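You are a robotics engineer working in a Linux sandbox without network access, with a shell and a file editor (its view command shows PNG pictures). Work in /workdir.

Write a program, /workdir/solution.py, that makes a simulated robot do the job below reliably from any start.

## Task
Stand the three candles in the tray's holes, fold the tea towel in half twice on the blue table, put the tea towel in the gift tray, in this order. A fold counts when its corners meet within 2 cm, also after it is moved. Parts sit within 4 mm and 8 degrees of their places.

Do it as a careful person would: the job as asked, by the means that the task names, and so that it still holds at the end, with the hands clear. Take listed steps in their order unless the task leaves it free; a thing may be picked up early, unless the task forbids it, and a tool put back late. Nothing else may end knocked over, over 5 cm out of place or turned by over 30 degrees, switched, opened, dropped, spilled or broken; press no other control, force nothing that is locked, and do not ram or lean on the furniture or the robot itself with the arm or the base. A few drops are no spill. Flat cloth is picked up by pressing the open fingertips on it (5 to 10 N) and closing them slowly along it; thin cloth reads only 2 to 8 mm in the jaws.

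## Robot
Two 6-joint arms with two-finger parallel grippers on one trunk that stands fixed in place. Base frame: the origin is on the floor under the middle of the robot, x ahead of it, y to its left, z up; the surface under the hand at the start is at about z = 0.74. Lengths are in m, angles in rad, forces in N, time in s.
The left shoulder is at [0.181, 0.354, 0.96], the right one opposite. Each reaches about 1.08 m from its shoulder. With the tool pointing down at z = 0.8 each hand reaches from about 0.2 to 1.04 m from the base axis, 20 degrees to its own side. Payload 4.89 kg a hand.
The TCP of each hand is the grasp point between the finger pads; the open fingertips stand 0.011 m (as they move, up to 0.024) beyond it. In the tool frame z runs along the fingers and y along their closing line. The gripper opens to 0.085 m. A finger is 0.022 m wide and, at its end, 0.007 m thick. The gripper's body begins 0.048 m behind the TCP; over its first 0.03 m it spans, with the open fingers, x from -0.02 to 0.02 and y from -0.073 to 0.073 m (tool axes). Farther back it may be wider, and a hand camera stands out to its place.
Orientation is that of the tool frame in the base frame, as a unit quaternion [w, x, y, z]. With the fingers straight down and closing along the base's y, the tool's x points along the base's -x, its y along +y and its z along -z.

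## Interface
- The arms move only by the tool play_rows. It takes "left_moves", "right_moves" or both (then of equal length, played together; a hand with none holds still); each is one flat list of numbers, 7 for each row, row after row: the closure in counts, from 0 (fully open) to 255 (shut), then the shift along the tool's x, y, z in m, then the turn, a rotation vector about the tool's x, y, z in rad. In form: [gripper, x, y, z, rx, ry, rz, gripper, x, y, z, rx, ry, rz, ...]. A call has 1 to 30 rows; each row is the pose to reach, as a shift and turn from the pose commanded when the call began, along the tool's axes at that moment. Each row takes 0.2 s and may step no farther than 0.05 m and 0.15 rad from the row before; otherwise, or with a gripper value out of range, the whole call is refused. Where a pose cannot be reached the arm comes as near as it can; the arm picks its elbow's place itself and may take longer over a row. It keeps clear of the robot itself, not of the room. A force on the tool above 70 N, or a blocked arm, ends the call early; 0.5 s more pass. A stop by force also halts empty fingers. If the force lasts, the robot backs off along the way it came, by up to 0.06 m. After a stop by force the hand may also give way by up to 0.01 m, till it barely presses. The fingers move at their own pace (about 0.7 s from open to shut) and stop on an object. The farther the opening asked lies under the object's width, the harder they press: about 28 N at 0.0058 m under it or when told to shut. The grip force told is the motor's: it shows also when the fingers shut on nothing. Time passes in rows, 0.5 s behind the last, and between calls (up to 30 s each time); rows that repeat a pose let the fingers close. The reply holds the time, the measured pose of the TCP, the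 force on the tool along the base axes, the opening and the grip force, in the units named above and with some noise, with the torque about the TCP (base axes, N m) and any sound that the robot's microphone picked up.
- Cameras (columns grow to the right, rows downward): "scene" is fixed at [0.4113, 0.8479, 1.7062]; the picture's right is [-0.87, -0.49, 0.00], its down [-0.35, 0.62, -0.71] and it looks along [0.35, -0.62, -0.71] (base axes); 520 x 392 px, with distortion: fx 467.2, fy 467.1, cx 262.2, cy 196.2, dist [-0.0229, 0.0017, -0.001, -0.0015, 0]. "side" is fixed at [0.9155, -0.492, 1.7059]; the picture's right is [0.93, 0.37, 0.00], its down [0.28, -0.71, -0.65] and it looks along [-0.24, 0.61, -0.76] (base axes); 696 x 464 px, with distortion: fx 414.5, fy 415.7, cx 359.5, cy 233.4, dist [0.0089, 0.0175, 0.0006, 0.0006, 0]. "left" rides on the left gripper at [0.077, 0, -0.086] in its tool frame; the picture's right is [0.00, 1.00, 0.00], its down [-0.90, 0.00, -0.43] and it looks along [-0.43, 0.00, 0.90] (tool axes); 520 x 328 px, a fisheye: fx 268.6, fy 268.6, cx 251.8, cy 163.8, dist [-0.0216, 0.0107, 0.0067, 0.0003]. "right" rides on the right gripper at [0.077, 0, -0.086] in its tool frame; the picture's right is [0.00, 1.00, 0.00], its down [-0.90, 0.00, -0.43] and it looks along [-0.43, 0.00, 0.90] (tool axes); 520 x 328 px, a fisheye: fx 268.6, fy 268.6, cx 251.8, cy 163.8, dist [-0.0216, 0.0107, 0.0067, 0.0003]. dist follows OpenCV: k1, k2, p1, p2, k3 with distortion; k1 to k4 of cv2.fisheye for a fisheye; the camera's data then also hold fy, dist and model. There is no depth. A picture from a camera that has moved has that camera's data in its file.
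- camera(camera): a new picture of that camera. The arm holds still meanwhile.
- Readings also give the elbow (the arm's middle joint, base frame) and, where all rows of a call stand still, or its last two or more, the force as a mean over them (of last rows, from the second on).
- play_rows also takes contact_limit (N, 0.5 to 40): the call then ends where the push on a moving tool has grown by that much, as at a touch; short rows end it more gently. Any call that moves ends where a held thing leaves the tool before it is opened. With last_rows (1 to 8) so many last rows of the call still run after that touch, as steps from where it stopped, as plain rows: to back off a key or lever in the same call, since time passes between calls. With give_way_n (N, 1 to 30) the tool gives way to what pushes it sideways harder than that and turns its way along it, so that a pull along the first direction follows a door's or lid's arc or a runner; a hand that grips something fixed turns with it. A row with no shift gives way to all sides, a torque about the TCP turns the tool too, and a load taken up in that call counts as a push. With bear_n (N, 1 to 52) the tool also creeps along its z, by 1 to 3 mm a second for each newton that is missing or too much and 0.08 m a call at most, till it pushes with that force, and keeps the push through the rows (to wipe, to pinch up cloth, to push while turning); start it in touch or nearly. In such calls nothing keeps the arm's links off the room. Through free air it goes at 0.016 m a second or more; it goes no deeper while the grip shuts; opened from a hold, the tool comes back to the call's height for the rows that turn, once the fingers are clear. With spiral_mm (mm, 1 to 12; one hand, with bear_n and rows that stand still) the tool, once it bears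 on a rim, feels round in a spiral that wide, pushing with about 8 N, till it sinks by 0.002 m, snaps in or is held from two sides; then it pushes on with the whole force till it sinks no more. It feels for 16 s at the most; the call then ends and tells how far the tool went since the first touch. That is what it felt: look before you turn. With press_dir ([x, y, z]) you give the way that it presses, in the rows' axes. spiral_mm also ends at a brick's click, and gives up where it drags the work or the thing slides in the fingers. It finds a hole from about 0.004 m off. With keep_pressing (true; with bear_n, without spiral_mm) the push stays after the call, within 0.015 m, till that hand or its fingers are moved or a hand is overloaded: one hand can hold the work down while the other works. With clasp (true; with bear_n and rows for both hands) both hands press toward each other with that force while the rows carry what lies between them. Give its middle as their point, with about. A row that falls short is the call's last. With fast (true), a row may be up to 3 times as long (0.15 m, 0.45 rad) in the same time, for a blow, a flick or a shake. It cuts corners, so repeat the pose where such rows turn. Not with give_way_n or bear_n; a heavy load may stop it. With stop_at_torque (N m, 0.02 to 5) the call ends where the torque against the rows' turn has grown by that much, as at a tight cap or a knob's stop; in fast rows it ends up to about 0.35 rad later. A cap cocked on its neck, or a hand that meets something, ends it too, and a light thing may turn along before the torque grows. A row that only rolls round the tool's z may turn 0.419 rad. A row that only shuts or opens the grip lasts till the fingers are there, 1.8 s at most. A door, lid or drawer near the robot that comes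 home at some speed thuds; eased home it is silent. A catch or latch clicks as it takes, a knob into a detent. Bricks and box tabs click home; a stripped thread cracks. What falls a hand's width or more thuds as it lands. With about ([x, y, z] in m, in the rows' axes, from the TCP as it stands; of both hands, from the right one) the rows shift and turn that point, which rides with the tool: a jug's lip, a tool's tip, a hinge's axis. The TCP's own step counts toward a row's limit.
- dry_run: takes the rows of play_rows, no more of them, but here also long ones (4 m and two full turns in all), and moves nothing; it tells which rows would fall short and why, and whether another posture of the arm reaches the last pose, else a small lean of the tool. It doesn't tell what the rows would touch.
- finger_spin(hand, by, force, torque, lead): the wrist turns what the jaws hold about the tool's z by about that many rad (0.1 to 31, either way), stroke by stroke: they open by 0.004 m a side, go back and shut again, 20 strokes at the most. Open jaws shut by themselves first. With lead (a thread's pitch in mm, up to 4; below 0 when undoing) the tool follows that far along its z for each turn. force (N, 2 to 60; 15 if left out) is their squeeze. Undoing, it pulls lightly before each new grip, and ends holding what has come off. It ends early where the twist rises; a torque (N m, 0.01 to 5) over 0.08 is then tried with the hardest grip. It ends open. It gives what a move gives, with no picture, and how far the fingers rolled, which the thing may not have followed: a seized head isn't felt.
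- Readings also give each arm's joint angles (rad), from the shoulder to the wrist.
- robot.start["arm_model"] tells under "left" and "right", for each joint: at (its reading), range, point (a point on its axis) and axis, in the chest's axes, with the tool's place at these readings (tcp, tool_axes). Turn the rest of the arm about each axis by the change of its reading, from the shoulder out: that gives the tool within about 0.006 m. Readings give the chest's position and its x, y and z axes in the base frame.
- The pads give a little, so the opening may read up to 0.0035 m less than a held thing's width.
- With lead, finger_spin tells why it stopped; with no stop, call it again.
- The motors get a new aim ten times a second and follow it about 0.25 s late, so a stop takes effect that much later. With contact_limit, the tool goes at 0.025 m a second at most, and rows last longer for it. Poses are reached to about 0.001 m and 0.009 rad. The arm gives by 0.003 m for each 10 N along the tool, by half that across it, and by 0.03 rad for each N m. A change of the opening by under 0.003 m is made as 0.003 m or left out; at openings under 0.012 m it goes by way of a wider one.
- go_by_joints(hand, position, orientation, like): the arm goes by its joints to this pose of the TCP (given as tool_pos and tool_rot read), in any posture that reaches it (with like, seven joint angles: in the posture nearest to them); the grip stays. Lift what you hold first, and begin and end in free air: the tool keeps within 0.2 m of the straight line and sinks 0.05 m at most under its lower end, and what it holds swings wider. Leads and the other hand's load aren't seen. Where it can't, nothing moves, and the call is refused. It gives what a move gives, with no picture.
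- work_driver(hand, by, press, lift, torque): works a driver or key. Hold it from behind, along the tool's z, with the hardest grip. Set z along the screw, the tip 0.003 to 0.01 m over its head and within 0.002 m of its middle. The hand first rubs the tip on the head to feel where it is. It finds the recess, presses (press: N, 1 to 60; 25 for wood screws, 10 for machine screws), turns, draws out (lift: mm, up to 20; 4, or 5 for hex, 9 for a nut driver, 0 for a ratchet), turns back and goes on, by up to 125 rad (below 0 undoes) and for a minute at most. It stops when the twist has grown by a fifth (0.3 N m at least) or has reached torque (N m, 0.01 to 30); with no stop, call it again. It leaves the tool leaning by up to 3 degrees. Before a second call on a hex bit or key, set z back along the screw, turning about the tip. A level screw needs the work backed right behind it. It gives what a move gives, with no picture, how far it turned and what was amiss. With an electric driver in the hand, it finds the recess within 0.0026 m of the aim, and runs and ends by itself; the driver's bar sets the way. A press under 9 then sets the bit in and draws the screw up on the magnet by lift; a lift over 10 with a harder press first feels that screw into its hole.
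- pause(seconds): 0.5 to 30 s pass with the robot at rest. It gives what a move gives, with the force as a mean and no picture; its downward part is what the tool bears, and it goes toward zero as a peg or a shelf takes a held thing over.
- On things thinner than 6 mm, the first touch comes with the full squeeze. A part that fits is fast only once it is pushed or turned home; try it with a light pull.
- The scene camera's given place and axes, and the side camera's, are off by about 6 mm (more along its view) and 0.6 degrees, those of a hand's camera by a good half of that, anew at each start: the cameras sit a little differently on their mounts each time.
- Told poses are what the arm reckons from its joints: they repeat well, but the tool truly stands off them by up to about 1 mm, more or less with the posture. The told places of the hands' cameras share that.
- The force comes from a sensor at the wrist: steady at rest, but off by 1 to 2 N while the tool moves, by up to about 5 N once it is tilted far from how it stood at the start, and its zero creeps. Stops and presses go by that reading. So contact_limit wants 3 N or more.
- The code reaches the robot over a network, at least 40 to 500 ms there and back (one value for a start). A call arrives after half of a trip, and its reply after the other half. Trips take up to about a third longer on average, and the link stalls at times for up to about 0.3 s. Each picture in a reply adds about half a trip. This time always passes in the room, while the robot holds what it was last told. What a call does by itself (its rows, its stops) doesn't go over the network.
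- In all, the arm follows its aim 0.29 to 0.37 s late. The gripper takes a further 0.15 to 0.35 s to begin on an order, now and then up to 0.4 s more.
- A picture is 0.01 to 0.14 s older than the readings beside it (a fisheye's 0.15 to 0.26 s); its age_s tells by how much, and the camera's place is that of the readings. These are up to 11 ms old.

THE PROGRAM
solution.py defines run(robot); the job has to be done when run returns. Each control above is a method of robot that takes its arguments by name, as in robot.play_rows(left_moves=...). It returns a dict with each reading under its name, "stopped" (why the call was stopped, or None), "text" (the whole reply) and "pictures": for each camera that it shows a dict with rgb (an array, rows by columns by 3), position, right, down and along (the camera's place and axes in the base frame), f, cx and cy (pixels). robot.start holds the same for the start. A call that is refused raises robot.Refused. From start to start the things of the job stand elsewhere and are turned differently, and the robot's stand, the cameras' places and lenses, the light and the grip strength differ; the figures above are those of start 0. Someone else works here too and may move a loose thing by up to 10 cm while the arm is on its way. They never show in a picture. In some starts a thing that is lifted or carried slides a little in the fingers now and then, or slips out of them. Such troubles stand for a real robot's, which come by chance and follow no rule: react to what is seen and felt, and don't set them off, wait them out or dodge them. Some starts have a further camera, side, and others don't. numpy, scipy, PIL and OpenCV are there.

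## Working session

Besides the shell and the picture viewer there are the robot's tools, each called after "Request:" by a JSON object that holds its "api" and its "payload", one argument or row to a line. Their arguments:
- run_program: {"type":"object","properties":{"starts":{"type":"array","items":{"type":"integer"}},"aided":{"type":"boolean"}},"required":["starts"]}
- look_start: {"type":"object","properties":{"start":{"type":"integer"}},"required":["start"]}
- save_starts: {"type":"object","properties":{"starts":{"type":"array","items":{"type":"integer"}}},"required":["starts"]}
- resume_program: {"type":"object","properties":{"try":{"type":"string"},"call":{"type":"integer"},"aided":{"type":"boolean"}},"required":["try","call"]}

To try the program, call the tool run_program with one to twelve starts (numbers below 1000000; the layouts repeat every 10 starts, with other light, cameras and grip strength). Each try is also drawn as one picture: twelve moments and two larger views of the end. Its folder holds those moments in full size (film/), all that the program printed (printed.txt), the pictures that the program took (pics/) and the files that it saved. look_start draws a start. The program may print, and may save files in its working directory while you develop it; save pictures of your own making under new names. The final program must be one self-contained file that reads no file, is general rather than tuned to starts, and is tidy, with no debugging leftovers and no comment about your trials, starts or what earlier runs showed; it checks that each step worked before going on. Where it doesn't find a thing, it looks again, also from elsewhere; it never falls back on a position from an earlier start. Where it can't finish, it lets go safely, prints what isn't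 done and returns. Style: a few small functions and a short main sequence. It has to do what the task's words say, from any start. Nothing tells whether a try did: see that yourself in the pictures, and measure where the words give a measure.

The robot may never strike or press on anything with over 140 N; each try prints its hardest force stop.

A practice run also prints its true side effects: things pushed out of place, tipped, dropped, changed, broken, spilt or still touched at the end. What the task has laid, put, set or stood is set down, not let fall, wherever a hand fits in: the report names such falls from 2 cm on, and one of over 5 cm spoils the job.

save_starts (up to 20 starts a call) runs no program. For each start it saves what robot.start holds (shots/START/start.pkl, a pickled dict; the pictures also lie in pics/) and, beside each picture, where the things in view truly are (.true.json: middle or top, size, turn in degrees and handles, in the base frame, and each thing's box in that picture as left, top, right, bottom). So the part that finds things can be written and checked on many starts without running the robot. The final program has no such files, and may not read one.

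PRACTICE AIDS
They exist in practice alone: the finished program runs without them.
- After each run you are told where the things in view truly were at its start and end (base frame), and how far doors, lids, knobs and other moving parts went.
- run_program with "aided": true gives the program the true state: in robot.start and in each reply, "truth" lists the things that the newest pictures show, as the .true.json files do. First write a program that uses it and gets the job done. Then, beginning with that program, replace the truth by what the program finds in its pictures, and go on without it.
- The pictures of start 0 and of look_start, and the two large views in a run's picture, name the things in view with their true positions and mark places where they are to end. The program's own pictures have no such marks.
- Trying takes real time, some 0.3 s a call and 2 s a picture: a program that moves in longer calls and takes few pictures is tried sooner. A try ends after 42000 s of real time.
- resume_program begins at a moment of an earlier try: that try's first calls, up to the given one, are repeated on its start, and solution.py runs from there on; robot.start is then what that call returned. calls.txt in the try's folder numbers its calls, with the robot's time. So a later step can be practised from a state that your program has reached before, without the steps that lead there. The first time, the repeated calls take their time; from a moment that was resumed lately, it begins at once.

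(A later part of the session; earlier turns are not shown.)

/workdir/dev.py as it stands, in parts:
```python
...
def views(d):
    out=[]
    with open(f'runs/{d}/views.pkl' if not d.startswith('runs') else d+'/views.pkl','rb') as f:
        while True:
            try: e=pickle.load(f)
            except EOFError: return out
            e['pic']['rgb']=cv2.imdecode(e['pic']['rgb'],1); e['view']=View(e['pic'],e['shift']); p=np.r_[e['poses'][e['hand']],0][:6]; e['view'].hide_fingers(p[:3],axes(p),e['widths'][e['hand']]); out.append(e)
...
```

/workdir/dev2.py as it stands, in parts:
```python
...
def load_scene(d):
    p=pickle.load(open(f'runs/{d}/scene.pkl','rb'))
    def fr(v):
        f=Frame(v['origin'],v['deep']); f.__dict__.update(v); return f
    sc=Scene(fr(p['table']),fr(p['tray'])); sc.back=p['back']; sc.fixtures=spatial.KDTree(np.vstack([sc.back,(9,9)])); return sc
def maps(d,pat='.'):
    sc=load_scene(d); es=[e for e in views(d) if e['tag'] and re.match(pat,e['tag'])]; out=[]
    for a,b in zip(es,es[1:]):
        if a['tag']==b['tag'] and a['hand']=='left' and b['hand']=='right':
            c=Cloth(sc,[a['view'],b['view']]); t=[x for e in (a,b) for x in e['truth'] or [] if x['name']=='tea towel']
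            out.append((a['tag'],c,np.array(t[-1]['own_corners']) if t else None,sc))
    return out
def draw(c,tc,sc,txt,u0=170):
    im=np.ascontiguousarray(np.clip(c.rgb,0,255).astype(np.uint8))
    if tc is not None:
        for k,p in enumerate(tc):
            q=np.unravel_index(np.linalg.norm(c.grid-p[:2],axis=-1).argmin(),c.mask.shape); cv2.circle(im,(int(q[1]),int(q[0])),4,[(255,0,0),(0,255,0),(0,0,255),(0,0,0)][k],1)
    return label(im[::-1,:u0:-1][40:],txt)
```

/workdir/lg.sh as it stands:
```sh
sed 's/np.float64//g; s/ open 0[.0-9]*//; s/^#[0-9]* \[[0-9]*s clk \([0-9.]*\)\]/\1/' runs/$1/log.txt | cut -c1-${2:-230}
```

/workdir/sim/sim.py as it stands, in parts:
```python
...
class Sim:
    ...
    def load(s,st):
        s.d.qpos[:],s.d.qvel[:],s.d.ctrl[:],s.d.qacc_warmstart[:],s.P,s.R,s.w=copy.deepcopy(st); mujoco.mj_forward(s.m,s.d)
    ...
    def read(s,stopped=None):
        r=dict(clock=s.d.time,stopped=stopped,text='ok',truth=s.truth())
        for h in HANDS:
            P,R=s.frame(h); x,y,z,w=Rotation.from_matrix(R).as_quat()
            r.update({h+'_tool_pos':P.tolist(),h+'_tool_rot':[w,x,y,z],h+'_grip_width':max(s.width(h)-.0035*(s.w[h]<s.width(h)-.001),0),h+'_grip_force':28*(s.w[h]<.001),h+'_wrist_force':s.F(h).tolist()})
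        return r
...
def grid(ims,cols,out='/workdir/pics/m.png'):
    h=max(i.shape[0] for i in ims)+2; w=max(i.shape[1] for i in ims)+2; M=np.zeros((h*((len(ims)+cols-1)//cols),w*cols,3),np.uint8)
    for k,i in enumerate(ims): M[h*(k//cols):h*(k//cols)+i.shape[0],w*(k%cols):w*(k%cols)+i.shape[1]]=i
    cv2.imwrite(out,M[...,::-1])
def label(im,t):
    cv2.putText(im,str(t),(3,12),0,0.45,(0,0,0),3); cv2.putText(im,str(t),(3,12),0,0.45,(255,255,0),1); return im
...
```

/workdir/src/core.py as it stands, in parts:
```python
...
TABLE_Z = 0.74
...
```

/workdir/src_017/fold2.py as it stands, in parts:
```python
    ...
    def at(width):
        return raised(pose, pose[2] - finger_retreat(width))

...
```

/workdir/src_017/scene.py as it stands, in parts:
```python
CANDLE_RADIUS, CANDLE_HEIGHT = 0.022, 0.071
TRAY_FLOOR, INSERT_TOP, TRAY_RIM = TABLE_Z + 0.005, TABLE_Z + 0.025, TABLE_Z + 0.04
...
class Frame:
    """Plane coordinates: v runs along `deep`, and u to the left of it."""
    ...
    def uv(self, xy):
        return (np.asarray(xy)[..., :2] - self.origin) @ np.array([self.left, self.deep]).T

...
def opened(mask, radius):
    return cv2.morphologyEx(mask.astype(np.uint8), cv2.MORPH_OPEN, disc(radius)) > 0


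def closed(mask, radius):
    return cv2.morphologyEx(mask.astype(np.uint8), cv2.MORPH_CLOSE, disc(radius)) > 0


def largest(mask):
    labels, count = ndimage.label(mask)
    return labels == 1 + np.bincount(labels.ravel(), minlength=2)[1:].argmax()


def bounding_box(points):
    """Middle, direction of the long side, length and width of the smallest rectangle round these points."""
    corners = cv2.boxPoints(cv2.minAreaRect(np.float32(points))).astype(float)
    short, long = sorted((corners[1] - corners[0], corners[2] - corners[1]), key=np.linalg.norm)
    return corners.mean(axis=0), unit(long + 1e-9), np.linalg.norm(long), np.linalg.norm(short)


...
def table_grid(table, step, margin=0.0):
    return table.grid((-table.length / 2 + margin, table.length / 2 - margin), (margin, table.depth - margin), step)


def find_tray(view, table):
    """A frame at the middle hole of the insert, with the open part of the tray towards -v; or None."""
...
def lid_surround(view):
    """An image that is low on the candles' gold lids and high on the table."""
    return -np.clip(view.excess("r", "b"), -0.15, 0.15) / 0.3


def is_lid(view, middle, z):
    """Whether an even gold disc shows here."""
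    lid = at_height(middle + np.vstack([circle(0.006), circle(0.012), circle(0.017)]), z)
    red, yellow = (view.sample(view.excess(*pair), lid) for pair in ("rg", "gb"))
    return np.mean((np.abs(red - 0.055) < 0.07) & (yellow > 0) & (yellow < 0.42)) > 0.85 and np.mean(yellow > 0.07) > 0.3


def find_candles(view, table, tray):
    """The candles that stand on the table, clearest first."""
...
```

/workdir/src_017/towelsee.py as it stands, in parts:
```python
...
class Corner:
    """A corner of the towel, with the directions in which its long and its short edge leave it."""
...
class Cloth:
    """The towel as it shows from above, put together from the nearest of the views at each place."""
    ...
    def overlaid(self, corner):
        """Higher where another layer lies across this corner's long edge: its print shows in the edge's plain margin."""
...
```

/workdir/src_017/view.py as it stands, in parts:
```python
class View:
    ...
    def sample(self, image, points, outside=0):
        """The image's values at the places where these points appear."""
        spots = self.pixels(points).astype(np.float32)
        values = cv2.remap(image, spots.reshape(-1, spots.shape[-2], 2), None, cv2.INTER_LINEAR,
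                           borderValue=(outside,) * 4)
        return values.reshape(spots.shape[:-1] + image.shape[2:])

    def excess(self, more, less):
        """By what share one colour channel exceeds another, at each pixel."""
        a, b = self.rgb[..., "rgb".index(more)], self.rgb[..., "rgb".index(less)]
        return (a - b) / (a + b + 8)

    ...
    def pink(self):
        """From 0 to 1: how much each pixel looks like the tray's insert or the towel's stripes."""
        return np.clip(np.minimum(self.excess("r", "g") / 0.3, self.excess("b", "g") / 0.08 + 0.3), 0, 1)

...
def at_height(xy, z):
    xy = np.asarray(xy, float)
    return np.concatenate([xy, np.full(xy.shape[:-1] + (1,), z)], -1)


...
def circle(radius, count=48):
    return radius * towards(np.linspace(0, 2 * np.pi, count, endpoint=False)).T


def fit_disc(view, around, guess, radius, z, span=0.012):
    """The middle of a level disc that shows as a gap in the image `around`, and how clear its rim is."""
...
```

```bash
cd /workdir; cat > t33.py <<'EOF'
exec(open('dev2.py').read())
def loadW():
    out=[]
    for d,t,cv,tc,a,b,s,n in pickle.load(open('/tmp/W.pkl','rb')):
        c=Cloth.__new__(Cloth); c.__dict__.update(cv); c.table=Frame(cv['table']['origin'],cv['table']['deep'])
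        mk=lambda k:Corner(k['place'],k['long'],k['short'],k['likeness']); c.corners=[mk(k) for k in cv['corners']]
        out.append((d,t,c,tc,mk(a),mk(b),s,n))
    return out
if __name__=='__main__':
  ims=[]
  for i,(d,t,c,tc,a,b,s,n) in enumerate(loadW()):
    notch=a.place+s[0]*a.long; F=Frame(notch,a.long+b.long)
    if F.uv(a.place)[0]<0: a,b=b,a
    g=F.grid((-0.2,0.2),(-0.09,0.17),0.0013)[::-1,::-1]
    im=np.dstack([c.at(c.rgb[...,k],g) for k in range(3)]); im=(im-im.min())/(np.percentile(im,99.5)-im.min())*255
    oa,ob=c.overlaid(a),c.overlaid(b)
    ims.append(label(im,f"{i} {d[1:3]}-{d[9:]} {t} L{oa:.2f} R{ob:.2f} next {n:.2f}"))
  grid(ims,6)
EOF
python3 t33.py
```

```text
(no output)
```

View /workdir/pics/m.png

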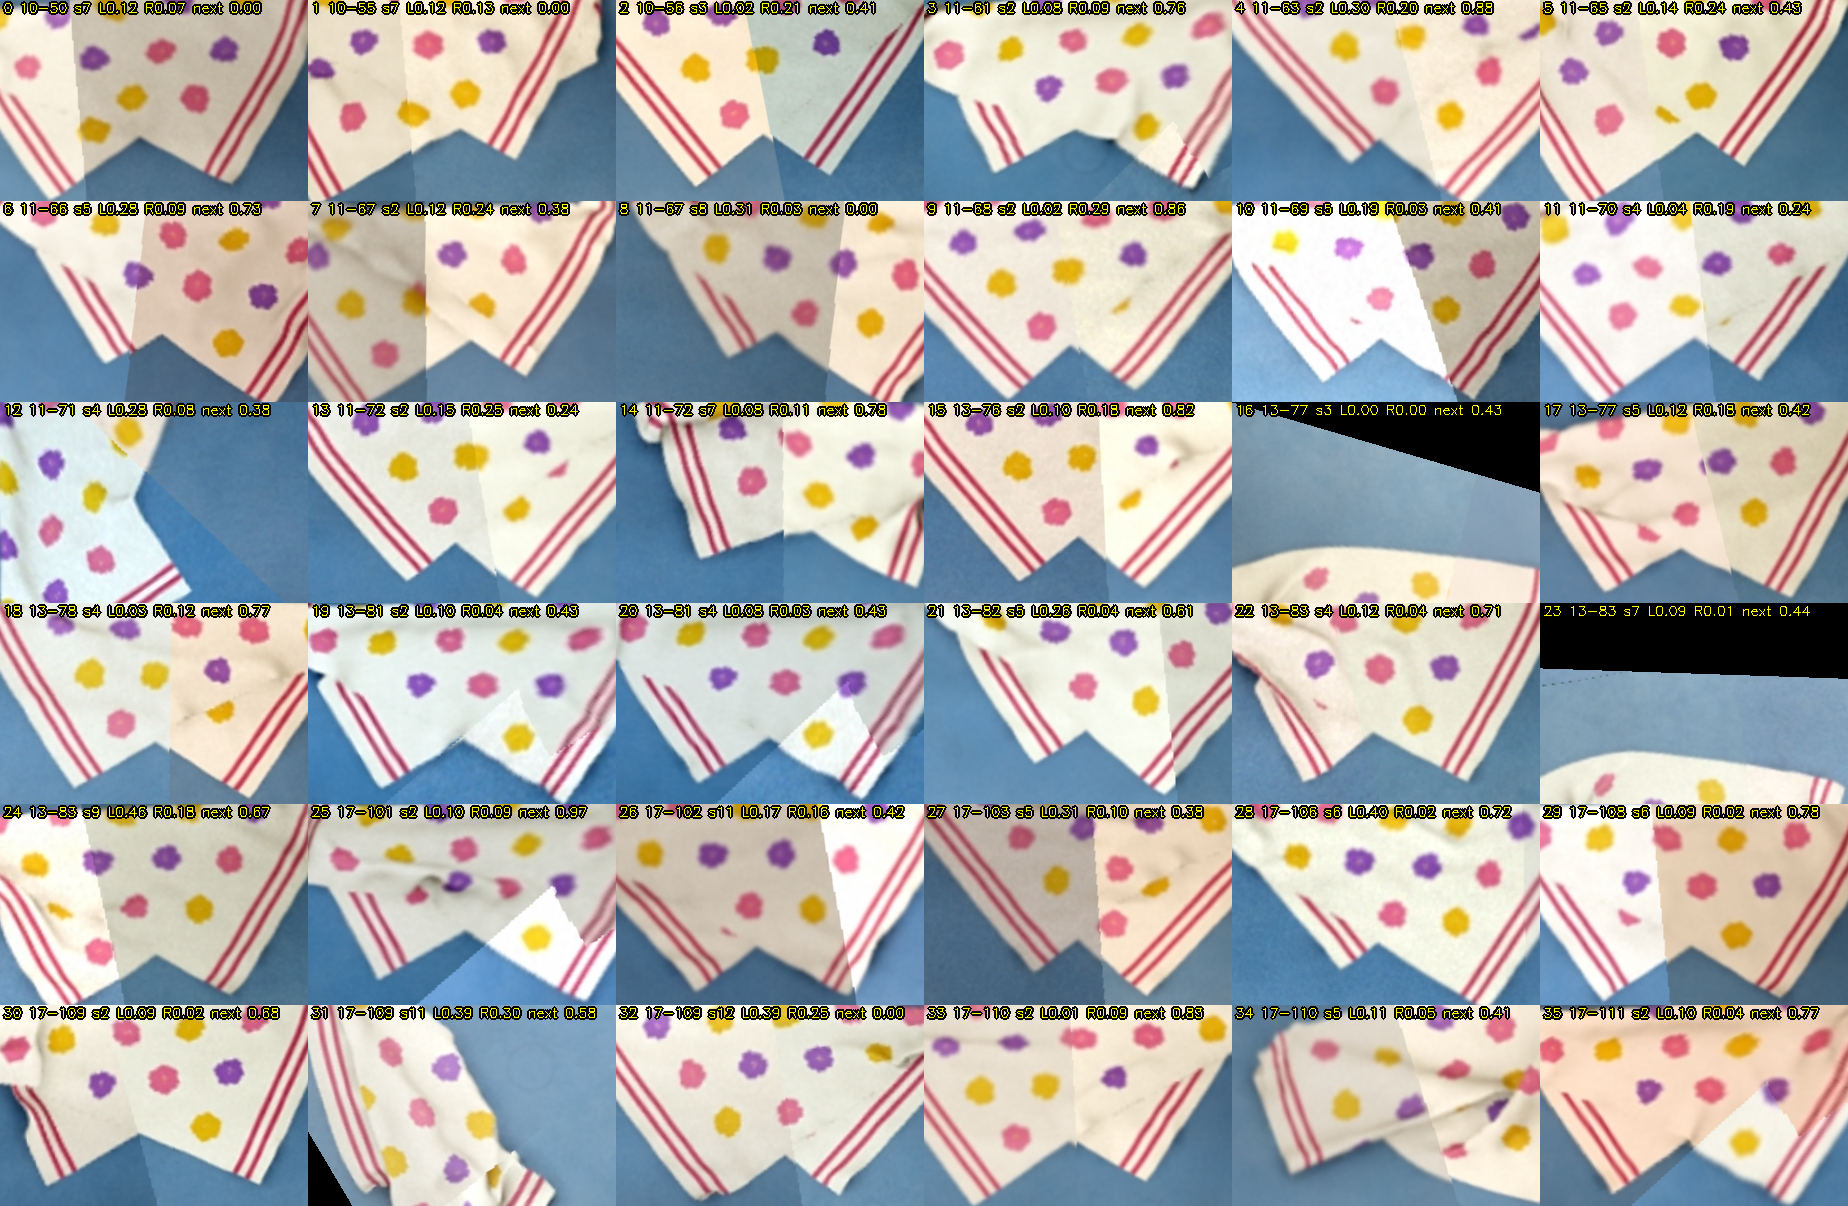

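```bash
cd /workdir; cat > t34.py <<'EOF'
exec(open('t33.py').read().split("if __name__")[0])
lab={0:'R',2:'L',5:'R',6:'R',8:'R',9:'L',10:'R',11:'L',13:'L',15:'L',17:'R',18:'L',19:'R',20:'R',21:'R',22:'R',24:'R',26:'R',27:'L',28:'R',29:'R',30:'R',32:'L',33:'L',35:'R',3:'R',25:'R'}
W=loadW(); P=[]
for i,l in lab.items():
    d,t,c,tc,a,b,s,n=W[i]; F=Frame(a.place+s[0]*a.long,a.long+b.long)
    if F.uv(a.place)[0]<0: a,b=b,a
    P.append((i,c,(a,b) if l=='L' else (b,a)))
def score(c,k,far,deep,wo,ws,wout,span):
    def mean(image, insets, length, slant, start=0.05):
        a, b = (v[..., None] for v in np.meshgrid(np.arange(start, length, 0.004), insets))
        return c.at(image, k.place + a * k.long + (b + slant * a) * k.short).mean()
    def cost(sl):
        outline = mean(c.mask, 0.004, 0.11,sl) - mean(c.mask, -0.004, 0.11,sl)
        return mean(c.printed, np.arange(0.004, deep, 0.004), far,sl) + wo * (1 - outline)-wout*mean(c.printed,[-0.004,-0.007],far,sl)
    r=min(map(cost,np.arange(-span,span+.01,0.02)))
    bb=np.arange(0.05,0.3,0.004)[:,None,None]; aa=np.arange(0.005,0.07,0.002)[None,:,None]
    st=np.mean(c.at(c.red,k.place+bb*k.short+aa*k.long).max(axis=1)>0.5)
    return r-ws*st
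res=[]
for prm in itertools.product((0.24,0.3,0.36),(0.014,0.022,0.03),(0,0.1,0.3),(0,0.15,0.3),(0,0.3),(0.14,)):
    m=np.array([score(c,lo,*prm)-score(c,up,*prm) for i,c,(up,lo) in P])
    res.append((np.sum(m<=0),-np.sort(m)[:5].mean()/np.abs(m).mean(),prm,[P[j][0] for j in np.flatnonzero(m<=0)]))
for r in sorted(res)[:12]: print(r)
print([r for r in res if r[2]==(0.36,0.03,0.3,0,0,0.14)])
EOF
time python3 t34.py
```

```text
(np.int64(1), np.float64(-0.10199724568115967), (0.36, 0.014, 0.1, 0.15, 0, 0.14), [27])
(np.int64(1), np.float64(-0.08791398796958287), (0.36, 0.014, 0.1, 0.3, 0, 0.14), [27])
(np.int64(1), np.float64(-0.021847372622498622), (0.36, 0.014, 0.1, 0.15, 0.3, 0.14), [27])
(np.int64(1), np.float64(-0.010274154220594644), (0.36, 0.014, 0.1, 0.3, 0.3, 0.14), [27])
(np.int64(2), np.float64(-0.019297524661486896), (0.36, 0.022, 0.1, 0.15, 0, 0.14), [27, 32])
(np.int64(2), np.float64(0.04508719240250725), (0.36, 0.014, 0, 0.3, 0, 0.14), [13, 27])
(np.int64(2), np.float64(0.049324797995266886), (0.3, 0.014, 0.1, 0.3, 0, 0.14), [5, 27])
(np.int64(2), np.float64(0.05350739192956245), (0.36, 0.022, 0.1, 0.15, 0.3, 0.14), [27, 32])
(np.int64(2), np.float64(0.05406194817644016), (0.36, 0.022, 0.1, 0.3, 0.3, 0.14), [27, 32])
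(np.int64(2), np.float64(0.0873479822543602), (0.36, 0.014, 0, 0.15, 0, 0.14), [13, 27])
(np.int64(2), np.float64(0.09884524775006125), (0.3, 0.014, 0.1, 0.15, 0, 0.14), [5, 27])
(np.int64(2), np.float64(0.1843930093051591), (0.36, 0.014, 0.1, 0, 0, 0.14), [27, 3])
[(np.int64(5), np.float64(0.8224644998869971), (0.36, 0.03, 0.3, 0, 0, 0.14), [5, 17, 27, 32, 3])]
real	0m28.234s
user	0m28.073s
sys	0m0.204s
```

```bash
cd /workdir; grep -E 'spread|trail|share|chosen|ends|SHORT|STUCK|fold1' runs/017_start101/log.txt | sed -E 's/^#[0-9]* \[[0-9]*s clk ([0-9.]*)\]/\1/; s/array//g' | cut -c1-170 | head -44; cat > t35.py <<'EOF'
exec(open('dev2.py').read())
ims=[]
for d in sys.argv[2:]:
  for t,c,tc,sc in maps(d,sys.argv[1]):
    ims.append(draw(c,tc,sc,f"{d[9:]} {t} {c.share:.2f}",220))
grid(ims,4)
EOF
python3 t35.py 's[2-9]$|flat|strip' 017_start101
```

```text
124.5 share 0.26 corners [0.77] 
124.5 chosen l3:0.77/9
141.6 trail left [0.58 0.12] 90 room 0.028 reach 0.011 apart 1.00 edge False
163.1 share 0.52 corners [0.72] 
163.1 chosen El3:0.44/78 r1:0.72/49
186.4 spread [0.34 0.4 ] 67 room 0.009 reach 0.002 apart 0.01 edge False
199.8 share 0.54 corners [0.96, 0.84] 
199.8 chosen El3:0.51/11 r2:0.84/5
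224.8 spread [0.   0.24] -105 room -0.014 reach -0.010 apart -0.01 edge False
237.6 share 0.97 corners [0.95] 
237.6 chosen El0:0.95/23 r1:0.31/9
261.5 spread [0.36 0.38] 67 room 0.013 reach -0.003 apart 0.01 edge False
275.8 share 0.94 corners [0.86, 0.77, 0.74] 
275.8 chosen El3:0.37/44 r2:0.86/3
300.8 spread [0.38 0.36] 67 room 0.005 reach 0.002 apart 0.01 edge False
315.3 share 0.69 corners [0.91, 0.78] 
315.3 chosen El3:0.91/27 r1:0.39/67
341.2 spread [0.34 0.4 ] 67 room 0.006 reach 0.005 apart 0.01 edge False
356.4 share 0.54 corners [0.96] 
356.4 chosen El0:0.96/6 r1:0.29/15
382.4 spread [0.36 0.38] 67 room 0.013 reach -0.003 apart 0.00 edge False
397.4 share 0.72 corners [0.79] 
397.4 chosen El3:0.36/37 r1:0.79/92
422.5 spread [0.4  0.36] 67 room -0.001 reach 0.003 apart 0.02 edge False
437.6 share 0.59 corners [0.84] 
437.6 chosen El0:0.84/8 r1:0.30/18
462.6 spread [0.   0.24] -105 room -0.013 reach -0.011 apart -0.02 edge False
475.3 share 0.95 corners [0.73, 0.72] FLAT
478.9 ends [([-253.,  177.]), ([240., 177.])] true [[-245, 277], [227, 330], [245, 2], [-242, 6]] off [([-237.,  177.]), ([224., 177.])]
495.7 fold1 [0.14 0.2 ] 0 room 0.016 reach 0.002 apart 0.23 edge True
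```

View /workdir/pics/m.png

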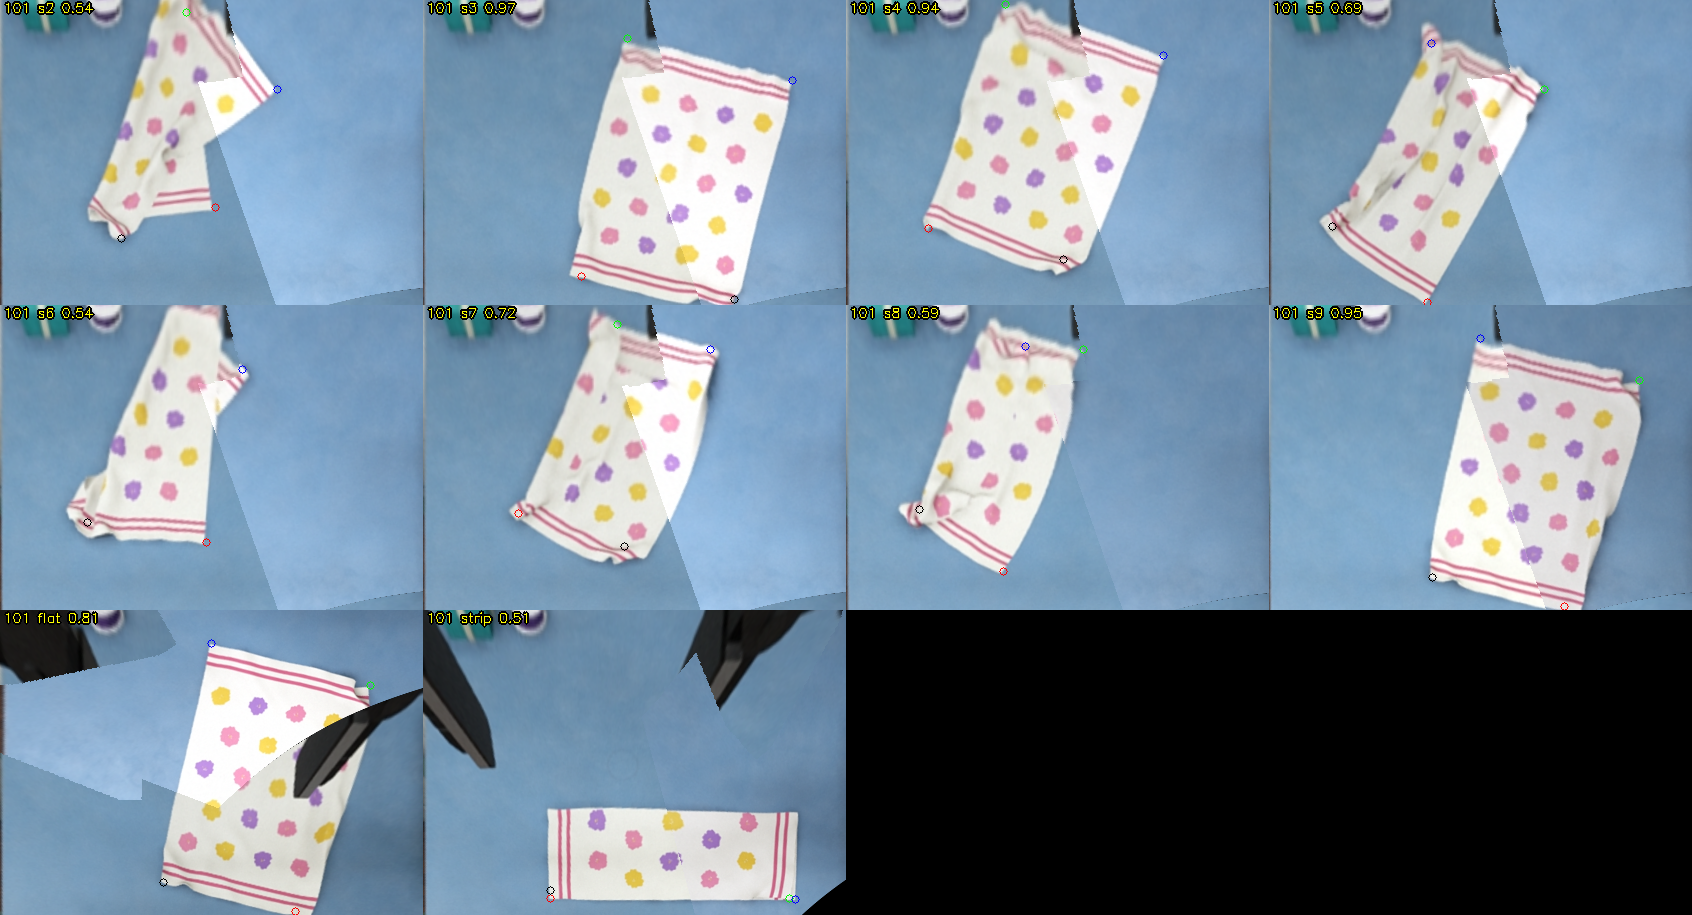

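```bash
cd /workdir
cat mock.py; cat scenes.py | cut -c1-200 | head -5
```

```text
"""Kinematic mock: checks rows, reach and code paths. Pictures are rendered from top views."""
import runpy, sys, os, pickle, copy
import numpy as np, cv2
from scipy.spatial.transform import Rotation
D={}; exec(open('/workdir/dev2.py').read(), D)
class Refused(Exception): pass
class Mock:
    Refused=Refused
    def __init__(s, S, stages):
        s.S=S; s.stages=stages; s.stage=0
        st=pickle.load(open('/workdir/shots/0/start.pkl','rb')); s.lens={k:v for k,v in st['pictures']['left'].items() if k not in('rgb',)}
        s.P={h:np.array(st[h+'_tool_pos'],float) for h in S['HANDS']}; s.R={h:np.diag([-1.,1,-1]) for h in S['HANDS']}; s.w={h:.085 for h in S['HANDS']}
        s.clock=0; s.gap=9; s.start={**st,**s.read(None)}; s.held=False; s.bad=0
    def truth(s):
        return [dict(name='tea towel',own_corners=s.stages[s.stage][1].tolist(),lies_open=.5,top_z=.75,centre=[0,0,0])]
    def read(s,stopped):
        r=dict(clock=s.clock,stopped=stopped,text='ok',truth=s.truth())
        for h in s.P:
            x,y,z,w=Rotation.from_matrix(s.R[h]).as_quat()
            r.update({h+'_tool_pos':s.P[h].tolist(),h+'_tool_rot':[w,x,y,z],h+'_grip_width':max(s.w[h],.003),h+'_grip_force':0,h+'_wrist_force':[0,0,0]})
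        return r
    def play_rows(s,left_moves=None,right_moves=None,**o):
        rows={h:np.reshape(m,(-1,7)) for h,m in (('left',left_moves),('right',right_moves)) if m is not None}
        assert len({len(r) for r in rows.values()})==1
        P0,R0=dict(s.P),dict(s.R); stopped=None
        for h,r in rows.items():
            assert 1<=len(r)<=30 and r[:,0].min()>=0 and r[:,0].max()<=255,(len(r),r[:,0])
            assert np.linalg.norm(np.diff(np.vstack([[0,0,0],r[:,1:4]]),axis=0),axis=1).max()<=0.0501*(3 if o.get('fast') else 1)
            q=Rotation.from_rotvec(np.vstack([[0,0,0],r[:,4:]])); assert (q[:-1].inv()*q[1:]).magnitude().max()<=0.1501*(3 if o.get('fast') else 1),(q[:-1].inv()*q[1:]).magnitude()
        for i in range(len(r)):
            for h,r in rows.items():
                s.P[h]=P0[h]+R0[h]@r[i,1:4]; s.R[h]=R0[h]@Rotation.from_rotvec(r[i,4:]).as_matrix(); s.w[h]=.085*(1-r[i,0]/255)
                yaw,roll,pitch=Rotation.from_matrix(s.R[h]).as_euler('ZXY'); pose=np.r_[s.P[h],yaw,s.S['wrap'](np.pi-pitch),roll]
                if s.S['spare_reach'](h,pose)<-0.003: s.bad+=1; print('REACH',h,np.round(pose,2),round(s.S['spare_reach'](h,pose),3))
                tip=s.P[h][2]+s.R[h][2,2]*(0.0245-1.6*s.w[h]**2)
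                if tip<0.741 and o.get('contact_limit'): s.P[h][2]+=0.741-tip; stopped='touch'
                elif tip<0.729: print('DEEP',h,np.round(pose,3))
                if s.w[h]<0.001 and s.P[h][2]>0.9: s.held=True
            s.gap=min(s.gap,s.S['arm_gap'](s.P)); s.clock+=.2
            if len(rows)==2 and o.get('contact_limit') and np.linalg.norm(s.P['left']-s.P['right'])>0.45: stopped='touch'
            if stopped: break
        if s.held and min(s.w.values())>0.01: s.held=False; s.stage=min(s.stage+1,len(s.stages)-1)
        s.clock+=.8
        return s.read(stopped)
    def pause(s,seconds): return s.read(None)
    def camera(s,camera):
        if camera not in s.P: return dict(truth=s.truth(),pictures={})
        R=s.R[camera]; A=np.array([[0,1,0],[-.9028,0,-.43],[-.43,0,.9028]])@R.T; pos=s.P[camera]+R@[.077,0,-.086]
        L=s.lens; y,x=np.indices((328,520)); x=(x+.5-L['cx'])/L['f']; y=(y+.5-L['cy'])/L['f']; th=np.hypot(x,y)+1e-9
        ray=np.stack([np.sin(th)*x/th,np.sin(th)*y/th,np.cos(th)],-1)@A; t=(0.743-pos[2])/np.minimum(ray[...,2],-1e-3); xy=pos[:2]+t[...,None]*ray[...,:2]
        c=s.stages[s.stage][0]; uv=(c.table.uv(xy)-c.table.uv(c.grid[0,0]))/c.STEP
        rgb=cv2.remap(c.rgb,np.float32(uv),None,cv2.INTER_LINEAR,borderValue=(90,90,90)).astype(np.uint8)
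        return dict(truth=s.truth(),pictures={camera:{**L,'dist':[0,0,0,0],'fy':L['f'],'rgb':rgb,'position':pos,'right':A[0],'down':A[1],'along':A[2]}})
def mock_run(d,tags,seed=0):
    os.chdir('/workdir'); S={}; exec(open('solution.py').read(),S)
    M={t:(c,tc) for t,c,tc,sc in D['maps'](d)}; sc=D['load_scene'](d)
    os.makedirs('/tmp/mock',exist_ok=True); os.chdir('/tmp/mock')
    for f in os.listdir('.'): os.remove(f)
    robot=Mock(S,[M[t] for t in tags]); robot.start['pictures']['scene']['position']=[0.4+seed*1e-4+1e-6,0,0]
    def find_scene(arms):
        arms.rest={h:S['rest_pose'](h,S['bearing'](h,sc.table.at(S['SIDE'][h]*sc.table.length/2,0))) for h in S['HANDS']}
        arms.mount={h:np.zeros(3) for h in S['HANDS']}
        scene=S['Scene'](sc.table,sc.tray); scene.clutter=sc.back; scene.fixtures=sc.fixtures; return scene
    if os.environ.get('FLAT'): S['flat_edge']=lambda c:c.long_edge()
    S['find_scene']=find_scene; S['place_candles']=lambda *a:True; S['sight_holes']=lambda *a:[]
    S['run'](robot); print('clock',round(robot.clock),'gap',round(float(robot.gap),2),'bad',robot.bad)
if __name__=='__main__':
    for seed in sys.argv[3:] or [0]: mock_run(sys.argv[1],sys.argv[2].split(','),int(seed))
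SCENES = {'013_start79:121': {'table': [[0.58, 0.0725], [1.0, -0.0], 1.2950000762939453, 0.6949999332427979], 'tray': [[0.956, -0.263], [1.0, -0.0]], 'back': [[1.14, -0.335], [1.145, -0.335], [1.15, -
```

```bash
cd /workdir; sh lg.sh 017_start103 200 | sed -n '1,75p' | sed -E 's/array//g; s/ +/ /g' | grep -v holes | cut -c1-170
```

```text
16.7 grasp [0.7005 0.5058 0.799 0.1332 0. 0. ] l:[0.7 0.506 0.799 0.132 0.002 0.002] w=0.0435 F=[-0.5 -0. 0.1]
22.9 carried to [0.8213 0.0193] top 0.850 l:[ 0.821 0.019 0.834 -0.483 0.002 -0.001] w=0.0435 F=[-0.4 0.1 -1.5]
25.2 lowered stopped in row 1 (left hand): the force l:[ 0.821 0.02 0.806 -0.483 0. -0.002] w=0.0435 F=[-0.2 -0.1 0.3]
37.7 grasp [0.8226 0.0189 0.799 0.5222 0.05 0. ] r:[ 0.823 0.019 0.799 0.516 0.053 -0.01 ] w=0.0435 F=[-0.2 0.3 0.2]
41.1 carried to [ 0.9572 -0.3377] top 0.802 r:[ 0.958 -0.338 0.857 0.094 0.046 0.006] w=0.0435 F=[ 0.3 0.5 -1.2]
44.8 lowered stopped in row 2 (right hand): the force r:[ 0.957 -0.338 0.806 0.094 0.046 0.004] w=0.0435 F=[0.3 0.1 1.1]
58.6 grasp [ 0.9756 0.351 0.799 -0.0752 0.1 0. ] l:[ 0.975 0.352 0.799 -0.074 0.104 0.002] w=0.0440 F=[-0.2 -0.3 0.4]
62.2 carried to [0.8413 0.0192] top 0.775 l:[ 0.842 0.018 0.833 -0.465 0.1 0.003] w=0.0440 F=[ 0.1 -0.4 -1.3]
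64.8 lowered stopped in row 1 (left hand): the force l:[ 0.843 0.018 0.799 -0.465 0.1 0.003] w=0.0440 F=[0.1 0.1 0.4]
78.9 candles [([0.8406, 0.0169]), ([0.8501, 0.507 ])]
90.9 candles [([0.8486, 0.5078]), ([0.8397, 0.0188])]
101.6 candles [([0.8501, 0.5085]), ([0.8413, 0.0178])]
113.1 candles [([0.849 , 0.5091]), ([0.8412, 0.0189])]
125.0 candles [([0.841, 0.017]), ([0.8498, 0.507 ])]
137.0 candles [([0.8486, 0.5081]), ([0.8397, 0.0185])]
146.7 candles [([0.85 , 0.5079]), ([0.8422, 0.0165])]
158.0 candles [([0.8493, 0.509 ]), ([0.8403, 0.0185])]
169.7 candles [([0.841, 0.017]), ([0.8505, 0.5074])]
180.4 candles [([0.8493, 0.5074]), ([0.8405, 0.0175])]
190.8 candles [([0.8498, 0.5085]), ([0.8406, 0.0186])]
200.4 candles [([0.8496, 0.5093]), ([0.8412, 0.0195])]
211.2 candles [([0.841 , 0.0162]), ([0.8497, 0.5073])]
221.7 candles [([0.8484, 0.5071]), ([0.84 , 0.0179])]
230.7 grasp [0.8428 0.0173 0.799 0.5095 0.05 0. ] r:[0.843 0.018 0.799 0.506 0.052 0.003] w=0.0440 F=[ 0.2 -0.1 -0.2]
233.7 carried to [ 0.9572 -0.2639] top 0.802 r:[ 0.956 -0.264 0.857 0.172 0.053 0.007] w=0.0440 F=[-0.2 0.5 -1.8]
237.3 lowered stopped in row 2 (right hand): the force r:[ 0.957 -0.264 0.804 0.172 0.053 0.005] w=0.0440 F=[ 0.1 0.4 -0.5]
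239.9 CANDLES False
242.9 == s0: [[851, 257, 741], [782, 121, 741], [623, 76, 741], [681, 262, 751]] top 0.819 pairs [153, 165, 170, 174, 195, 291]
242.9 share 0.26 corners [] 
242.9 chosen l0:0.54/5
254.6 pinched 0.06 l:[ 0.818 0.227 0.768 -0.909 0.004 0.002] w=0.0027 F=[-2. -1.7 11.5]
254.6 trail left [0.49 0.14] 90 room 0.038 reach 0.166 apart 1.00 edge False
259.7 lifted l:[ 0.713 -0.089 1.356 -0. 0.505 -0.395] w=0.0027 F=[ 0.6 -0.1 1.6]
265.5 laid l:[ 0.725 0.569 0.769 -0.002 0.008 -0.006] w=0.0027 F=[ 0.2 -2.7 8.5]
275.0 == s1: [[714, 625, 741], [700, 403, 742], [802, 195, 744], [660, 395, 741]] top 0.786 pairs [41, 222, 232, 236, 245, 439]
275.0 share 0.33 corners [] 
275.0 chosen l0:0.56/29 r2:0.55/4
292.6 pinched 0.06 l:[ 0.729 0.584 0.768 -0.397 0.012 0.002] w=0.0065 F=[ 0.7 -0.1 9.1] r:[ 0.771 0.227 0.767 0.615 0.206 -0. ] w=0.0024 F=[-0.1 1.6 9.2]
297.6 lifted l:[ 0.705 0.362 1.141 -0.004 -0.006 -0.004] w=0.0036 F=[ 0.2 0.1 -0.1] r:[ 0.702 0.019 1.14 -0.006 -0.004 -0.002] w=0.0024 F=[ 0.4 -0.1 -1. ]
301.5 taut 0.479 True l:[ 0.705 0.431 1.141 -0.004 -0.006 -0.006] w=0.0036 F=[ 0.2 -2.2 -0.2] r:[ 0.701 -0.048 1.14 -0.006 -0.004 0.002] w=0.0024 F=[ 0.3 1.9 -0.5]
301.5 spread [0.13 0.34] 0 room 0.028 reach 0.093 apart 0.24 edge True
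307.2 laid l:[ 0.924 0.445 0.768 -0.006 -0. 0.006] w=0.0036 F=[-1.5 -1.3 6. ] r:[ 0.918 -0.031 0.77 -0.004 0.134 0.056] w=0.0024 F=[-1.2 2.7 3.4]
316.1 == s2: [[905, 462, 741], [682, 118, 741], [895, -70, 745], [688, 305, 753]] top 0.77 pairs [187, 268, 284, 410, 428, 532]
316.1 share 0.58 corners [0.87] 
316.1 chosen El0:0.48/32 r1:0.87/2
335.2 pinched 0.06 l:[ 0.925 0.438 0.767 -0.235 0.008 -0.001] w=0.0056 F=[-0. -1.8 10.5] r:[ 0.72 0.126 0.765 -1.388 -0.004 0.007] w=0.0036 F=[-0. 1. 10.7]
340.6 lifted l:[ 0.725 0.347 1.139 -0.004 -0.006 0.002] w=0.0048 F=[-0.3 -0.2 0.3] r:[ 0.723 -0.008 1.139 -0.006 -0.006 -0.006] w=0.0027 F=[ 0.5 0.1 -0.7]
342.1 taut 0.375 True l:[ 0.725 0.357 1.139 -0.004 -0.006 0.002] w=0.0048 F=[-0.4 -1.4 0. ] r:[ 0.723 -0.018 1.14 -0.008 -0.006 -0.006] w=0.0032 F=[ 0.6 0.9 -0.6]
342.1 spread [0.07 0.36] 0 room 0.018 reach 0.079 apart 0.16 edge True
348.0 laid l:[ 0.944 0.333 0.768 -0.006 -0. 0.002] w=0.0048 F=[-0.8 0. 4.7] r:[ 0.936 -0.036 0.769 0.001 0.178 0.08 ] w=0.0027 F=[ 0.4 1. -0.1]
354.7 == s3: [[937, 340, 762], [933, -50, 742], [694, -31, 741], [799, 153, 754]] top 0.77 pairs [212, 233, 240, 244, 391, 444]
354.7 share 0.41 corners [0.93, 0.75] 
354.7 chosen l2:0.93/0
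370.9 pinched 0.06 l:[ 0.726 -0.006 0.766 2.029 -0.006 -0.001] w=0.0036 F=[-0.8 -0.6 12.1]
370.9 trail left [0.49 0.14] 90 room 0.038 reach 0.166 apart 1.00 edge False
377.0 lifted l:[ 0.711 -0.092 1.354 0. 0.507 -0.393] w=0.0027 F=[0.1 0. 2.2]
382.8 laid l:[ 0.727 0.57 0.768 -0.006 0. -0.002] w=0.0027 F=[-0.3 -0.6 0.4]
390.8 == s4: [[810, 47, 744], [694, 405, 741], [714, 608, 741], [709, 179, 741]] top 0.784 pairs [166, 204, 226, 376, 429, 569]
390.8 share 0.34 corners [0.81] 
```

```bash
cd /workdir; grep -c holes runs/017_start103/log.txt; grep holes runs/017_start103/log.txt | cut -c1-200 | sed 's/array//g; s/np.float32//g'; cat > t36.py <<'EOF'
exec(open('dev2.py').read())
d='017_start103'; sc=load_scene(d); ims=[]
for e in views(d):
    v=e['view']
    if e['hand']=='right' and np.linalg.norm(e['poses']['right'][:2]-sc.tray.origin)<0.2 and not e['tag'] and e['widths']['right']>0.08:
        g=table_grid(sc.table,0.002); pink=opened(v.sample(v.pink(),at_height(g,INSERT_TOP))>0.6,2); ins=largest(closed(pink,8))&pink
        bb=bounding_box(g[ins]) if ins.any() else None
        print(e['call'],ins.sum(),bb and np.round(bb[2:],3), find_tray(v,sc.table) is not None)
        if len(ims)<8: ims+=[label(v.rgb,e['call']),255*v.pink()]
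grid(ims,4)
EOF
python3 t36.py | head -14
```

```text
16
#5 [17s clk 6.0] holes [(([ 0.9572, -0.3377]), (0.7935477)), (([ 0.9573, -0.2644]), (0.8336074)), (([ 0.9577, -0.1909]), (0.6697752))]
#26 [130s clk 49.0] holes [(([ 0.9692, -0.3448]), (0.13396879)), (([ 0.9576, -0.2631]), (0.8444211)), (([ 0.9578, -0.1892]), (0.6640964))]
#39 [191s clk 74.9] holes [(([ 0.9687, -0.346 ]), (0.13480704)), (([ 0.9571, -0.2638]), (0.81563634)), (([ 0.9573, -0.1901]), (0.64609677))]
#46 [224s clk 86.7] holes [(([ 0.9684, -0.3456]), (0.13828982)), (([ 0.9572, -0.2638]), (0.84216696)), (([ 0.9573, -0.19  ]), (0.6637438))]
#53 [262s clk 97.8] holes [(([ 0.9687, -0.3457]), (0.13620076)), (([ 0.9572, -0.2638]), (0.8202165)), (([ 0.9575, -0.19  ]), (0.6543307))]
#60 [304s clk 109.3] holes [(([ 0.9686, -0.346 ]), (0.128259)), (([ 0.9573, -0.2636]), (0.81070596)), (([ 0.9573, -0.19  ]), (0.65351146))]
#67 [345s clk 120.7] holes [(([ 0.9684, -0.3455]), (0.13197808)), (([ 0.9569, -0.2636]), (0.795351)), (([ 0.9572, -0.1899]), (0.6380754))]
#74 [379s clk 132.8] holes [(([ 0.9691, -0.3461]), (0.13516542)), (([ 0.9572, -0.2639]), (0.8119547)), (([ 0.9576, -0.19  ]), (0.658388))]
#81 [410s clk 143.7] holes [(([ 0.9687, -0.3458]), (0.13041109)), (([ 0.9571, -0.2636]), (0.82878095)), (([ 0.9573, -0.19  ]), (0.6569651))]
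#88 [442s clk 154.2] holes [(([ 0.9688, -0.3461]), (0.13410684)), (([ 0.9571, -0.2638]), (0.8085847)), (([ 0.9574, -0.19  ]), (0.65625197))]
#95 [480s clk 165.7] holes [(([ 0.9688, -0.3458]), (0.13273685)), (([ 0.9572, -0.2635]), (0.82429534)), (([ 0.9576, -0.1899]), (0.65882176))]
#102 [516s clk 177.0] holes [(([ 0.9685, -0.3458]), (0.13791852)), (([ 0.9573, -0.2636]), (0.79978615)), (([ 0.9576, -0.1899]), (0.6510336))]
#109 [546s clk 186.9] holes [(([ 0.9689, -0.3459]), (0.13394181)), (([ 0.9575, -0.264 ]), (0.8299498)), (([ 0.9578, -0.1903]), (0.64507484))]
#116 [580s clk 197.2] holes [(([ 0.9687, -0.3456]), (0.13336773)), (([ 0.9571, -0.2636]), (0.82864285)), (([ 0.9572, -0.19  ]), (0.64628696))]
#123 [619s clk 208.1] holes [(([ 0.9686, -0.3453]), (0.13163507)), (([ 0.9571, -0.2635]), (0.79771465)), (([ 0.9573, -0.1898]), (0.64270514))]
#130 [654s clk 218.2] holes [(([ 0.9686, -0.3456]), (0.13163705)), (([ 0.9572, -0.2639]), (0.82439345)), (([ 0.9573, -0.1902]), (0.6598773))]
5 3277 [0.218 0.08 ] True
26 3035 [0.218 0.08 ] True
39 2943 [0.218 0.08 ] True
46 2955 [0.218 0.081] True
53 2994 [0.218 0.08 ] True
60 2991 [0.218 0.08 ] True
67 2968 [0.218 0.08 ] True
74 2987 [0.218 0.08 ] True
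81 2968 [0.218 0.082] True
88 2965 [0.218 0.08 ] True
95 2973 [0.218 0.08 ] True
102 2959 [0.218 0.08 ] True
109 2995 [0.22 0.08] True
116 2970 [0.22 0.08] True
```

View /workdir/pics/m.png

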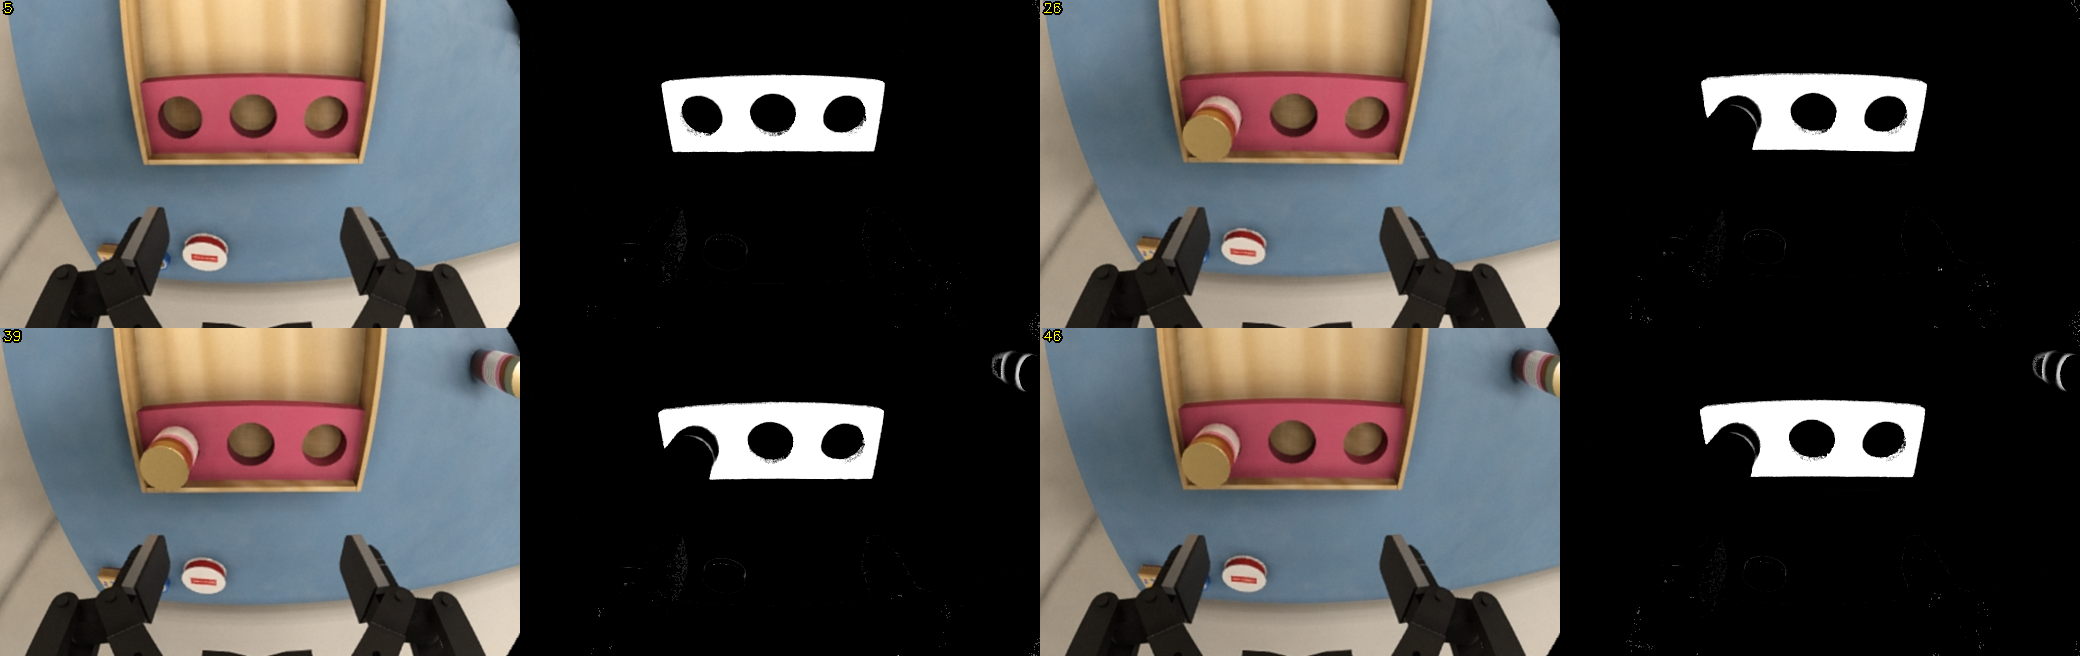

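```bash
cd /workdir; cat > t36.py <<'EOF'
exec(open('dev2.py').read())
d='017_start103'; sc=load_scene(d); ims=[]
for e in views(d):
    v=e['view']; spot=np.array([0.842,0.018])
    if e['hand']=='right' and np.linalg.norm(e['poses']['right'][:2]-spot)<0.15 and not e['tag'] and e['widths']['right']>0.08 and e['call']>26:
        top=TABLE_Z+CANDLE_HEIGHT; m,cl=fit_disc(v,lid_surround(v),spot,CANDLE_RADIUS-0.001,top,0.006)
        lid=at_height(m+np.vstack([circle(0.006), circle(0.012), circle(0.017)]), top)
        red, yellow = (v.sample(v.excess(*pair), lid) for pair in ("rg", "gb"))
        print(e['call'],len(find_candles(v,sc.table,sc.tray)),np.round(m,3),round(float(cl),2),is_lid(v,m,top),np.round(np.percentile(red,[5,50,95]),3),np.round(np.percentile(yellow,[5,50,95]),3),np.round(v.sample(v.rgb,lid).mean(axis=0)))
        if len(ims)<3: ims+=[label(v.rgb,e['call'])]
grid(ims,3)
EOF
python3 t36.py | head -14
```

```text
37 1 [0.843 0.018] 0.61 False [0.102 0.121 0.13 ] [0.234 0.287 0.323] [136. 106.  58.]
44 1 [0.843 0.017] 0.61 False [0.104 0.12  0.132] [0.232 0.282 0.32 ] [135. 106.  58.]
51 1 [0.844 0.018] 0.57 False [0.105 0.12  0.13 ] [0.237 0.288 0.322] [149. 116.  64.]
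58 1 [0.843 0.018] 0.6 False [0.102 0.119 0.132] [0.232 0.287 0.321] [136. 106.  58.]
63 1 [0.845 0.018] 0.39 False [0.094 0.122 0.13 ] [0.212 0.289 0.317] [127.  99.  54.]
65 1 [0.843 0.017] 0.61 False [0.104 0.119 0.13 ] [0.238 0.288 0.323] [140. 110.  60.]
72 1 [0.843 0.018] 0.58 False [0.104 0.12  0.132] [0.235 0.288 0.326] [131. 102.  56.]
79 1 [0.843 0.018] 0.58 False [0.104 0.121 0.13 ] [0.236 0.286 0.32 ] [150. 118.  64.]
86 1 [0.843 0.018] 0.59 False [0.102 0.119 0.131] [0.231 0.282 0.321] [148. 116.  64.]
91 1 [0.844 0.019] 0.39 False [0.099 0.121 0.13 ] [0.202 0.279 0.304] [138. 108.  60.]
93 1 [0.843 0.018] 0.59 False [0.103 0.121 0.131] [0.236 0.289 0.32 ] [134. 105.  57.]
100 1 [0.842 0.017] 0.62 False [0.104 0.12  0.129] [0.234 0.285 0.319] [144. 113.  62.]
107 1 [0.843 0.018] 0.59 False [0.105 0.12  0.133] [0.236 0.287 0.326] [130. 102.  55.]
114 1 [0.842 0.018] 0.61 False [0.106 0.122 0.132] [0.24  0.291 0.329] [129. 100.  54.]
```

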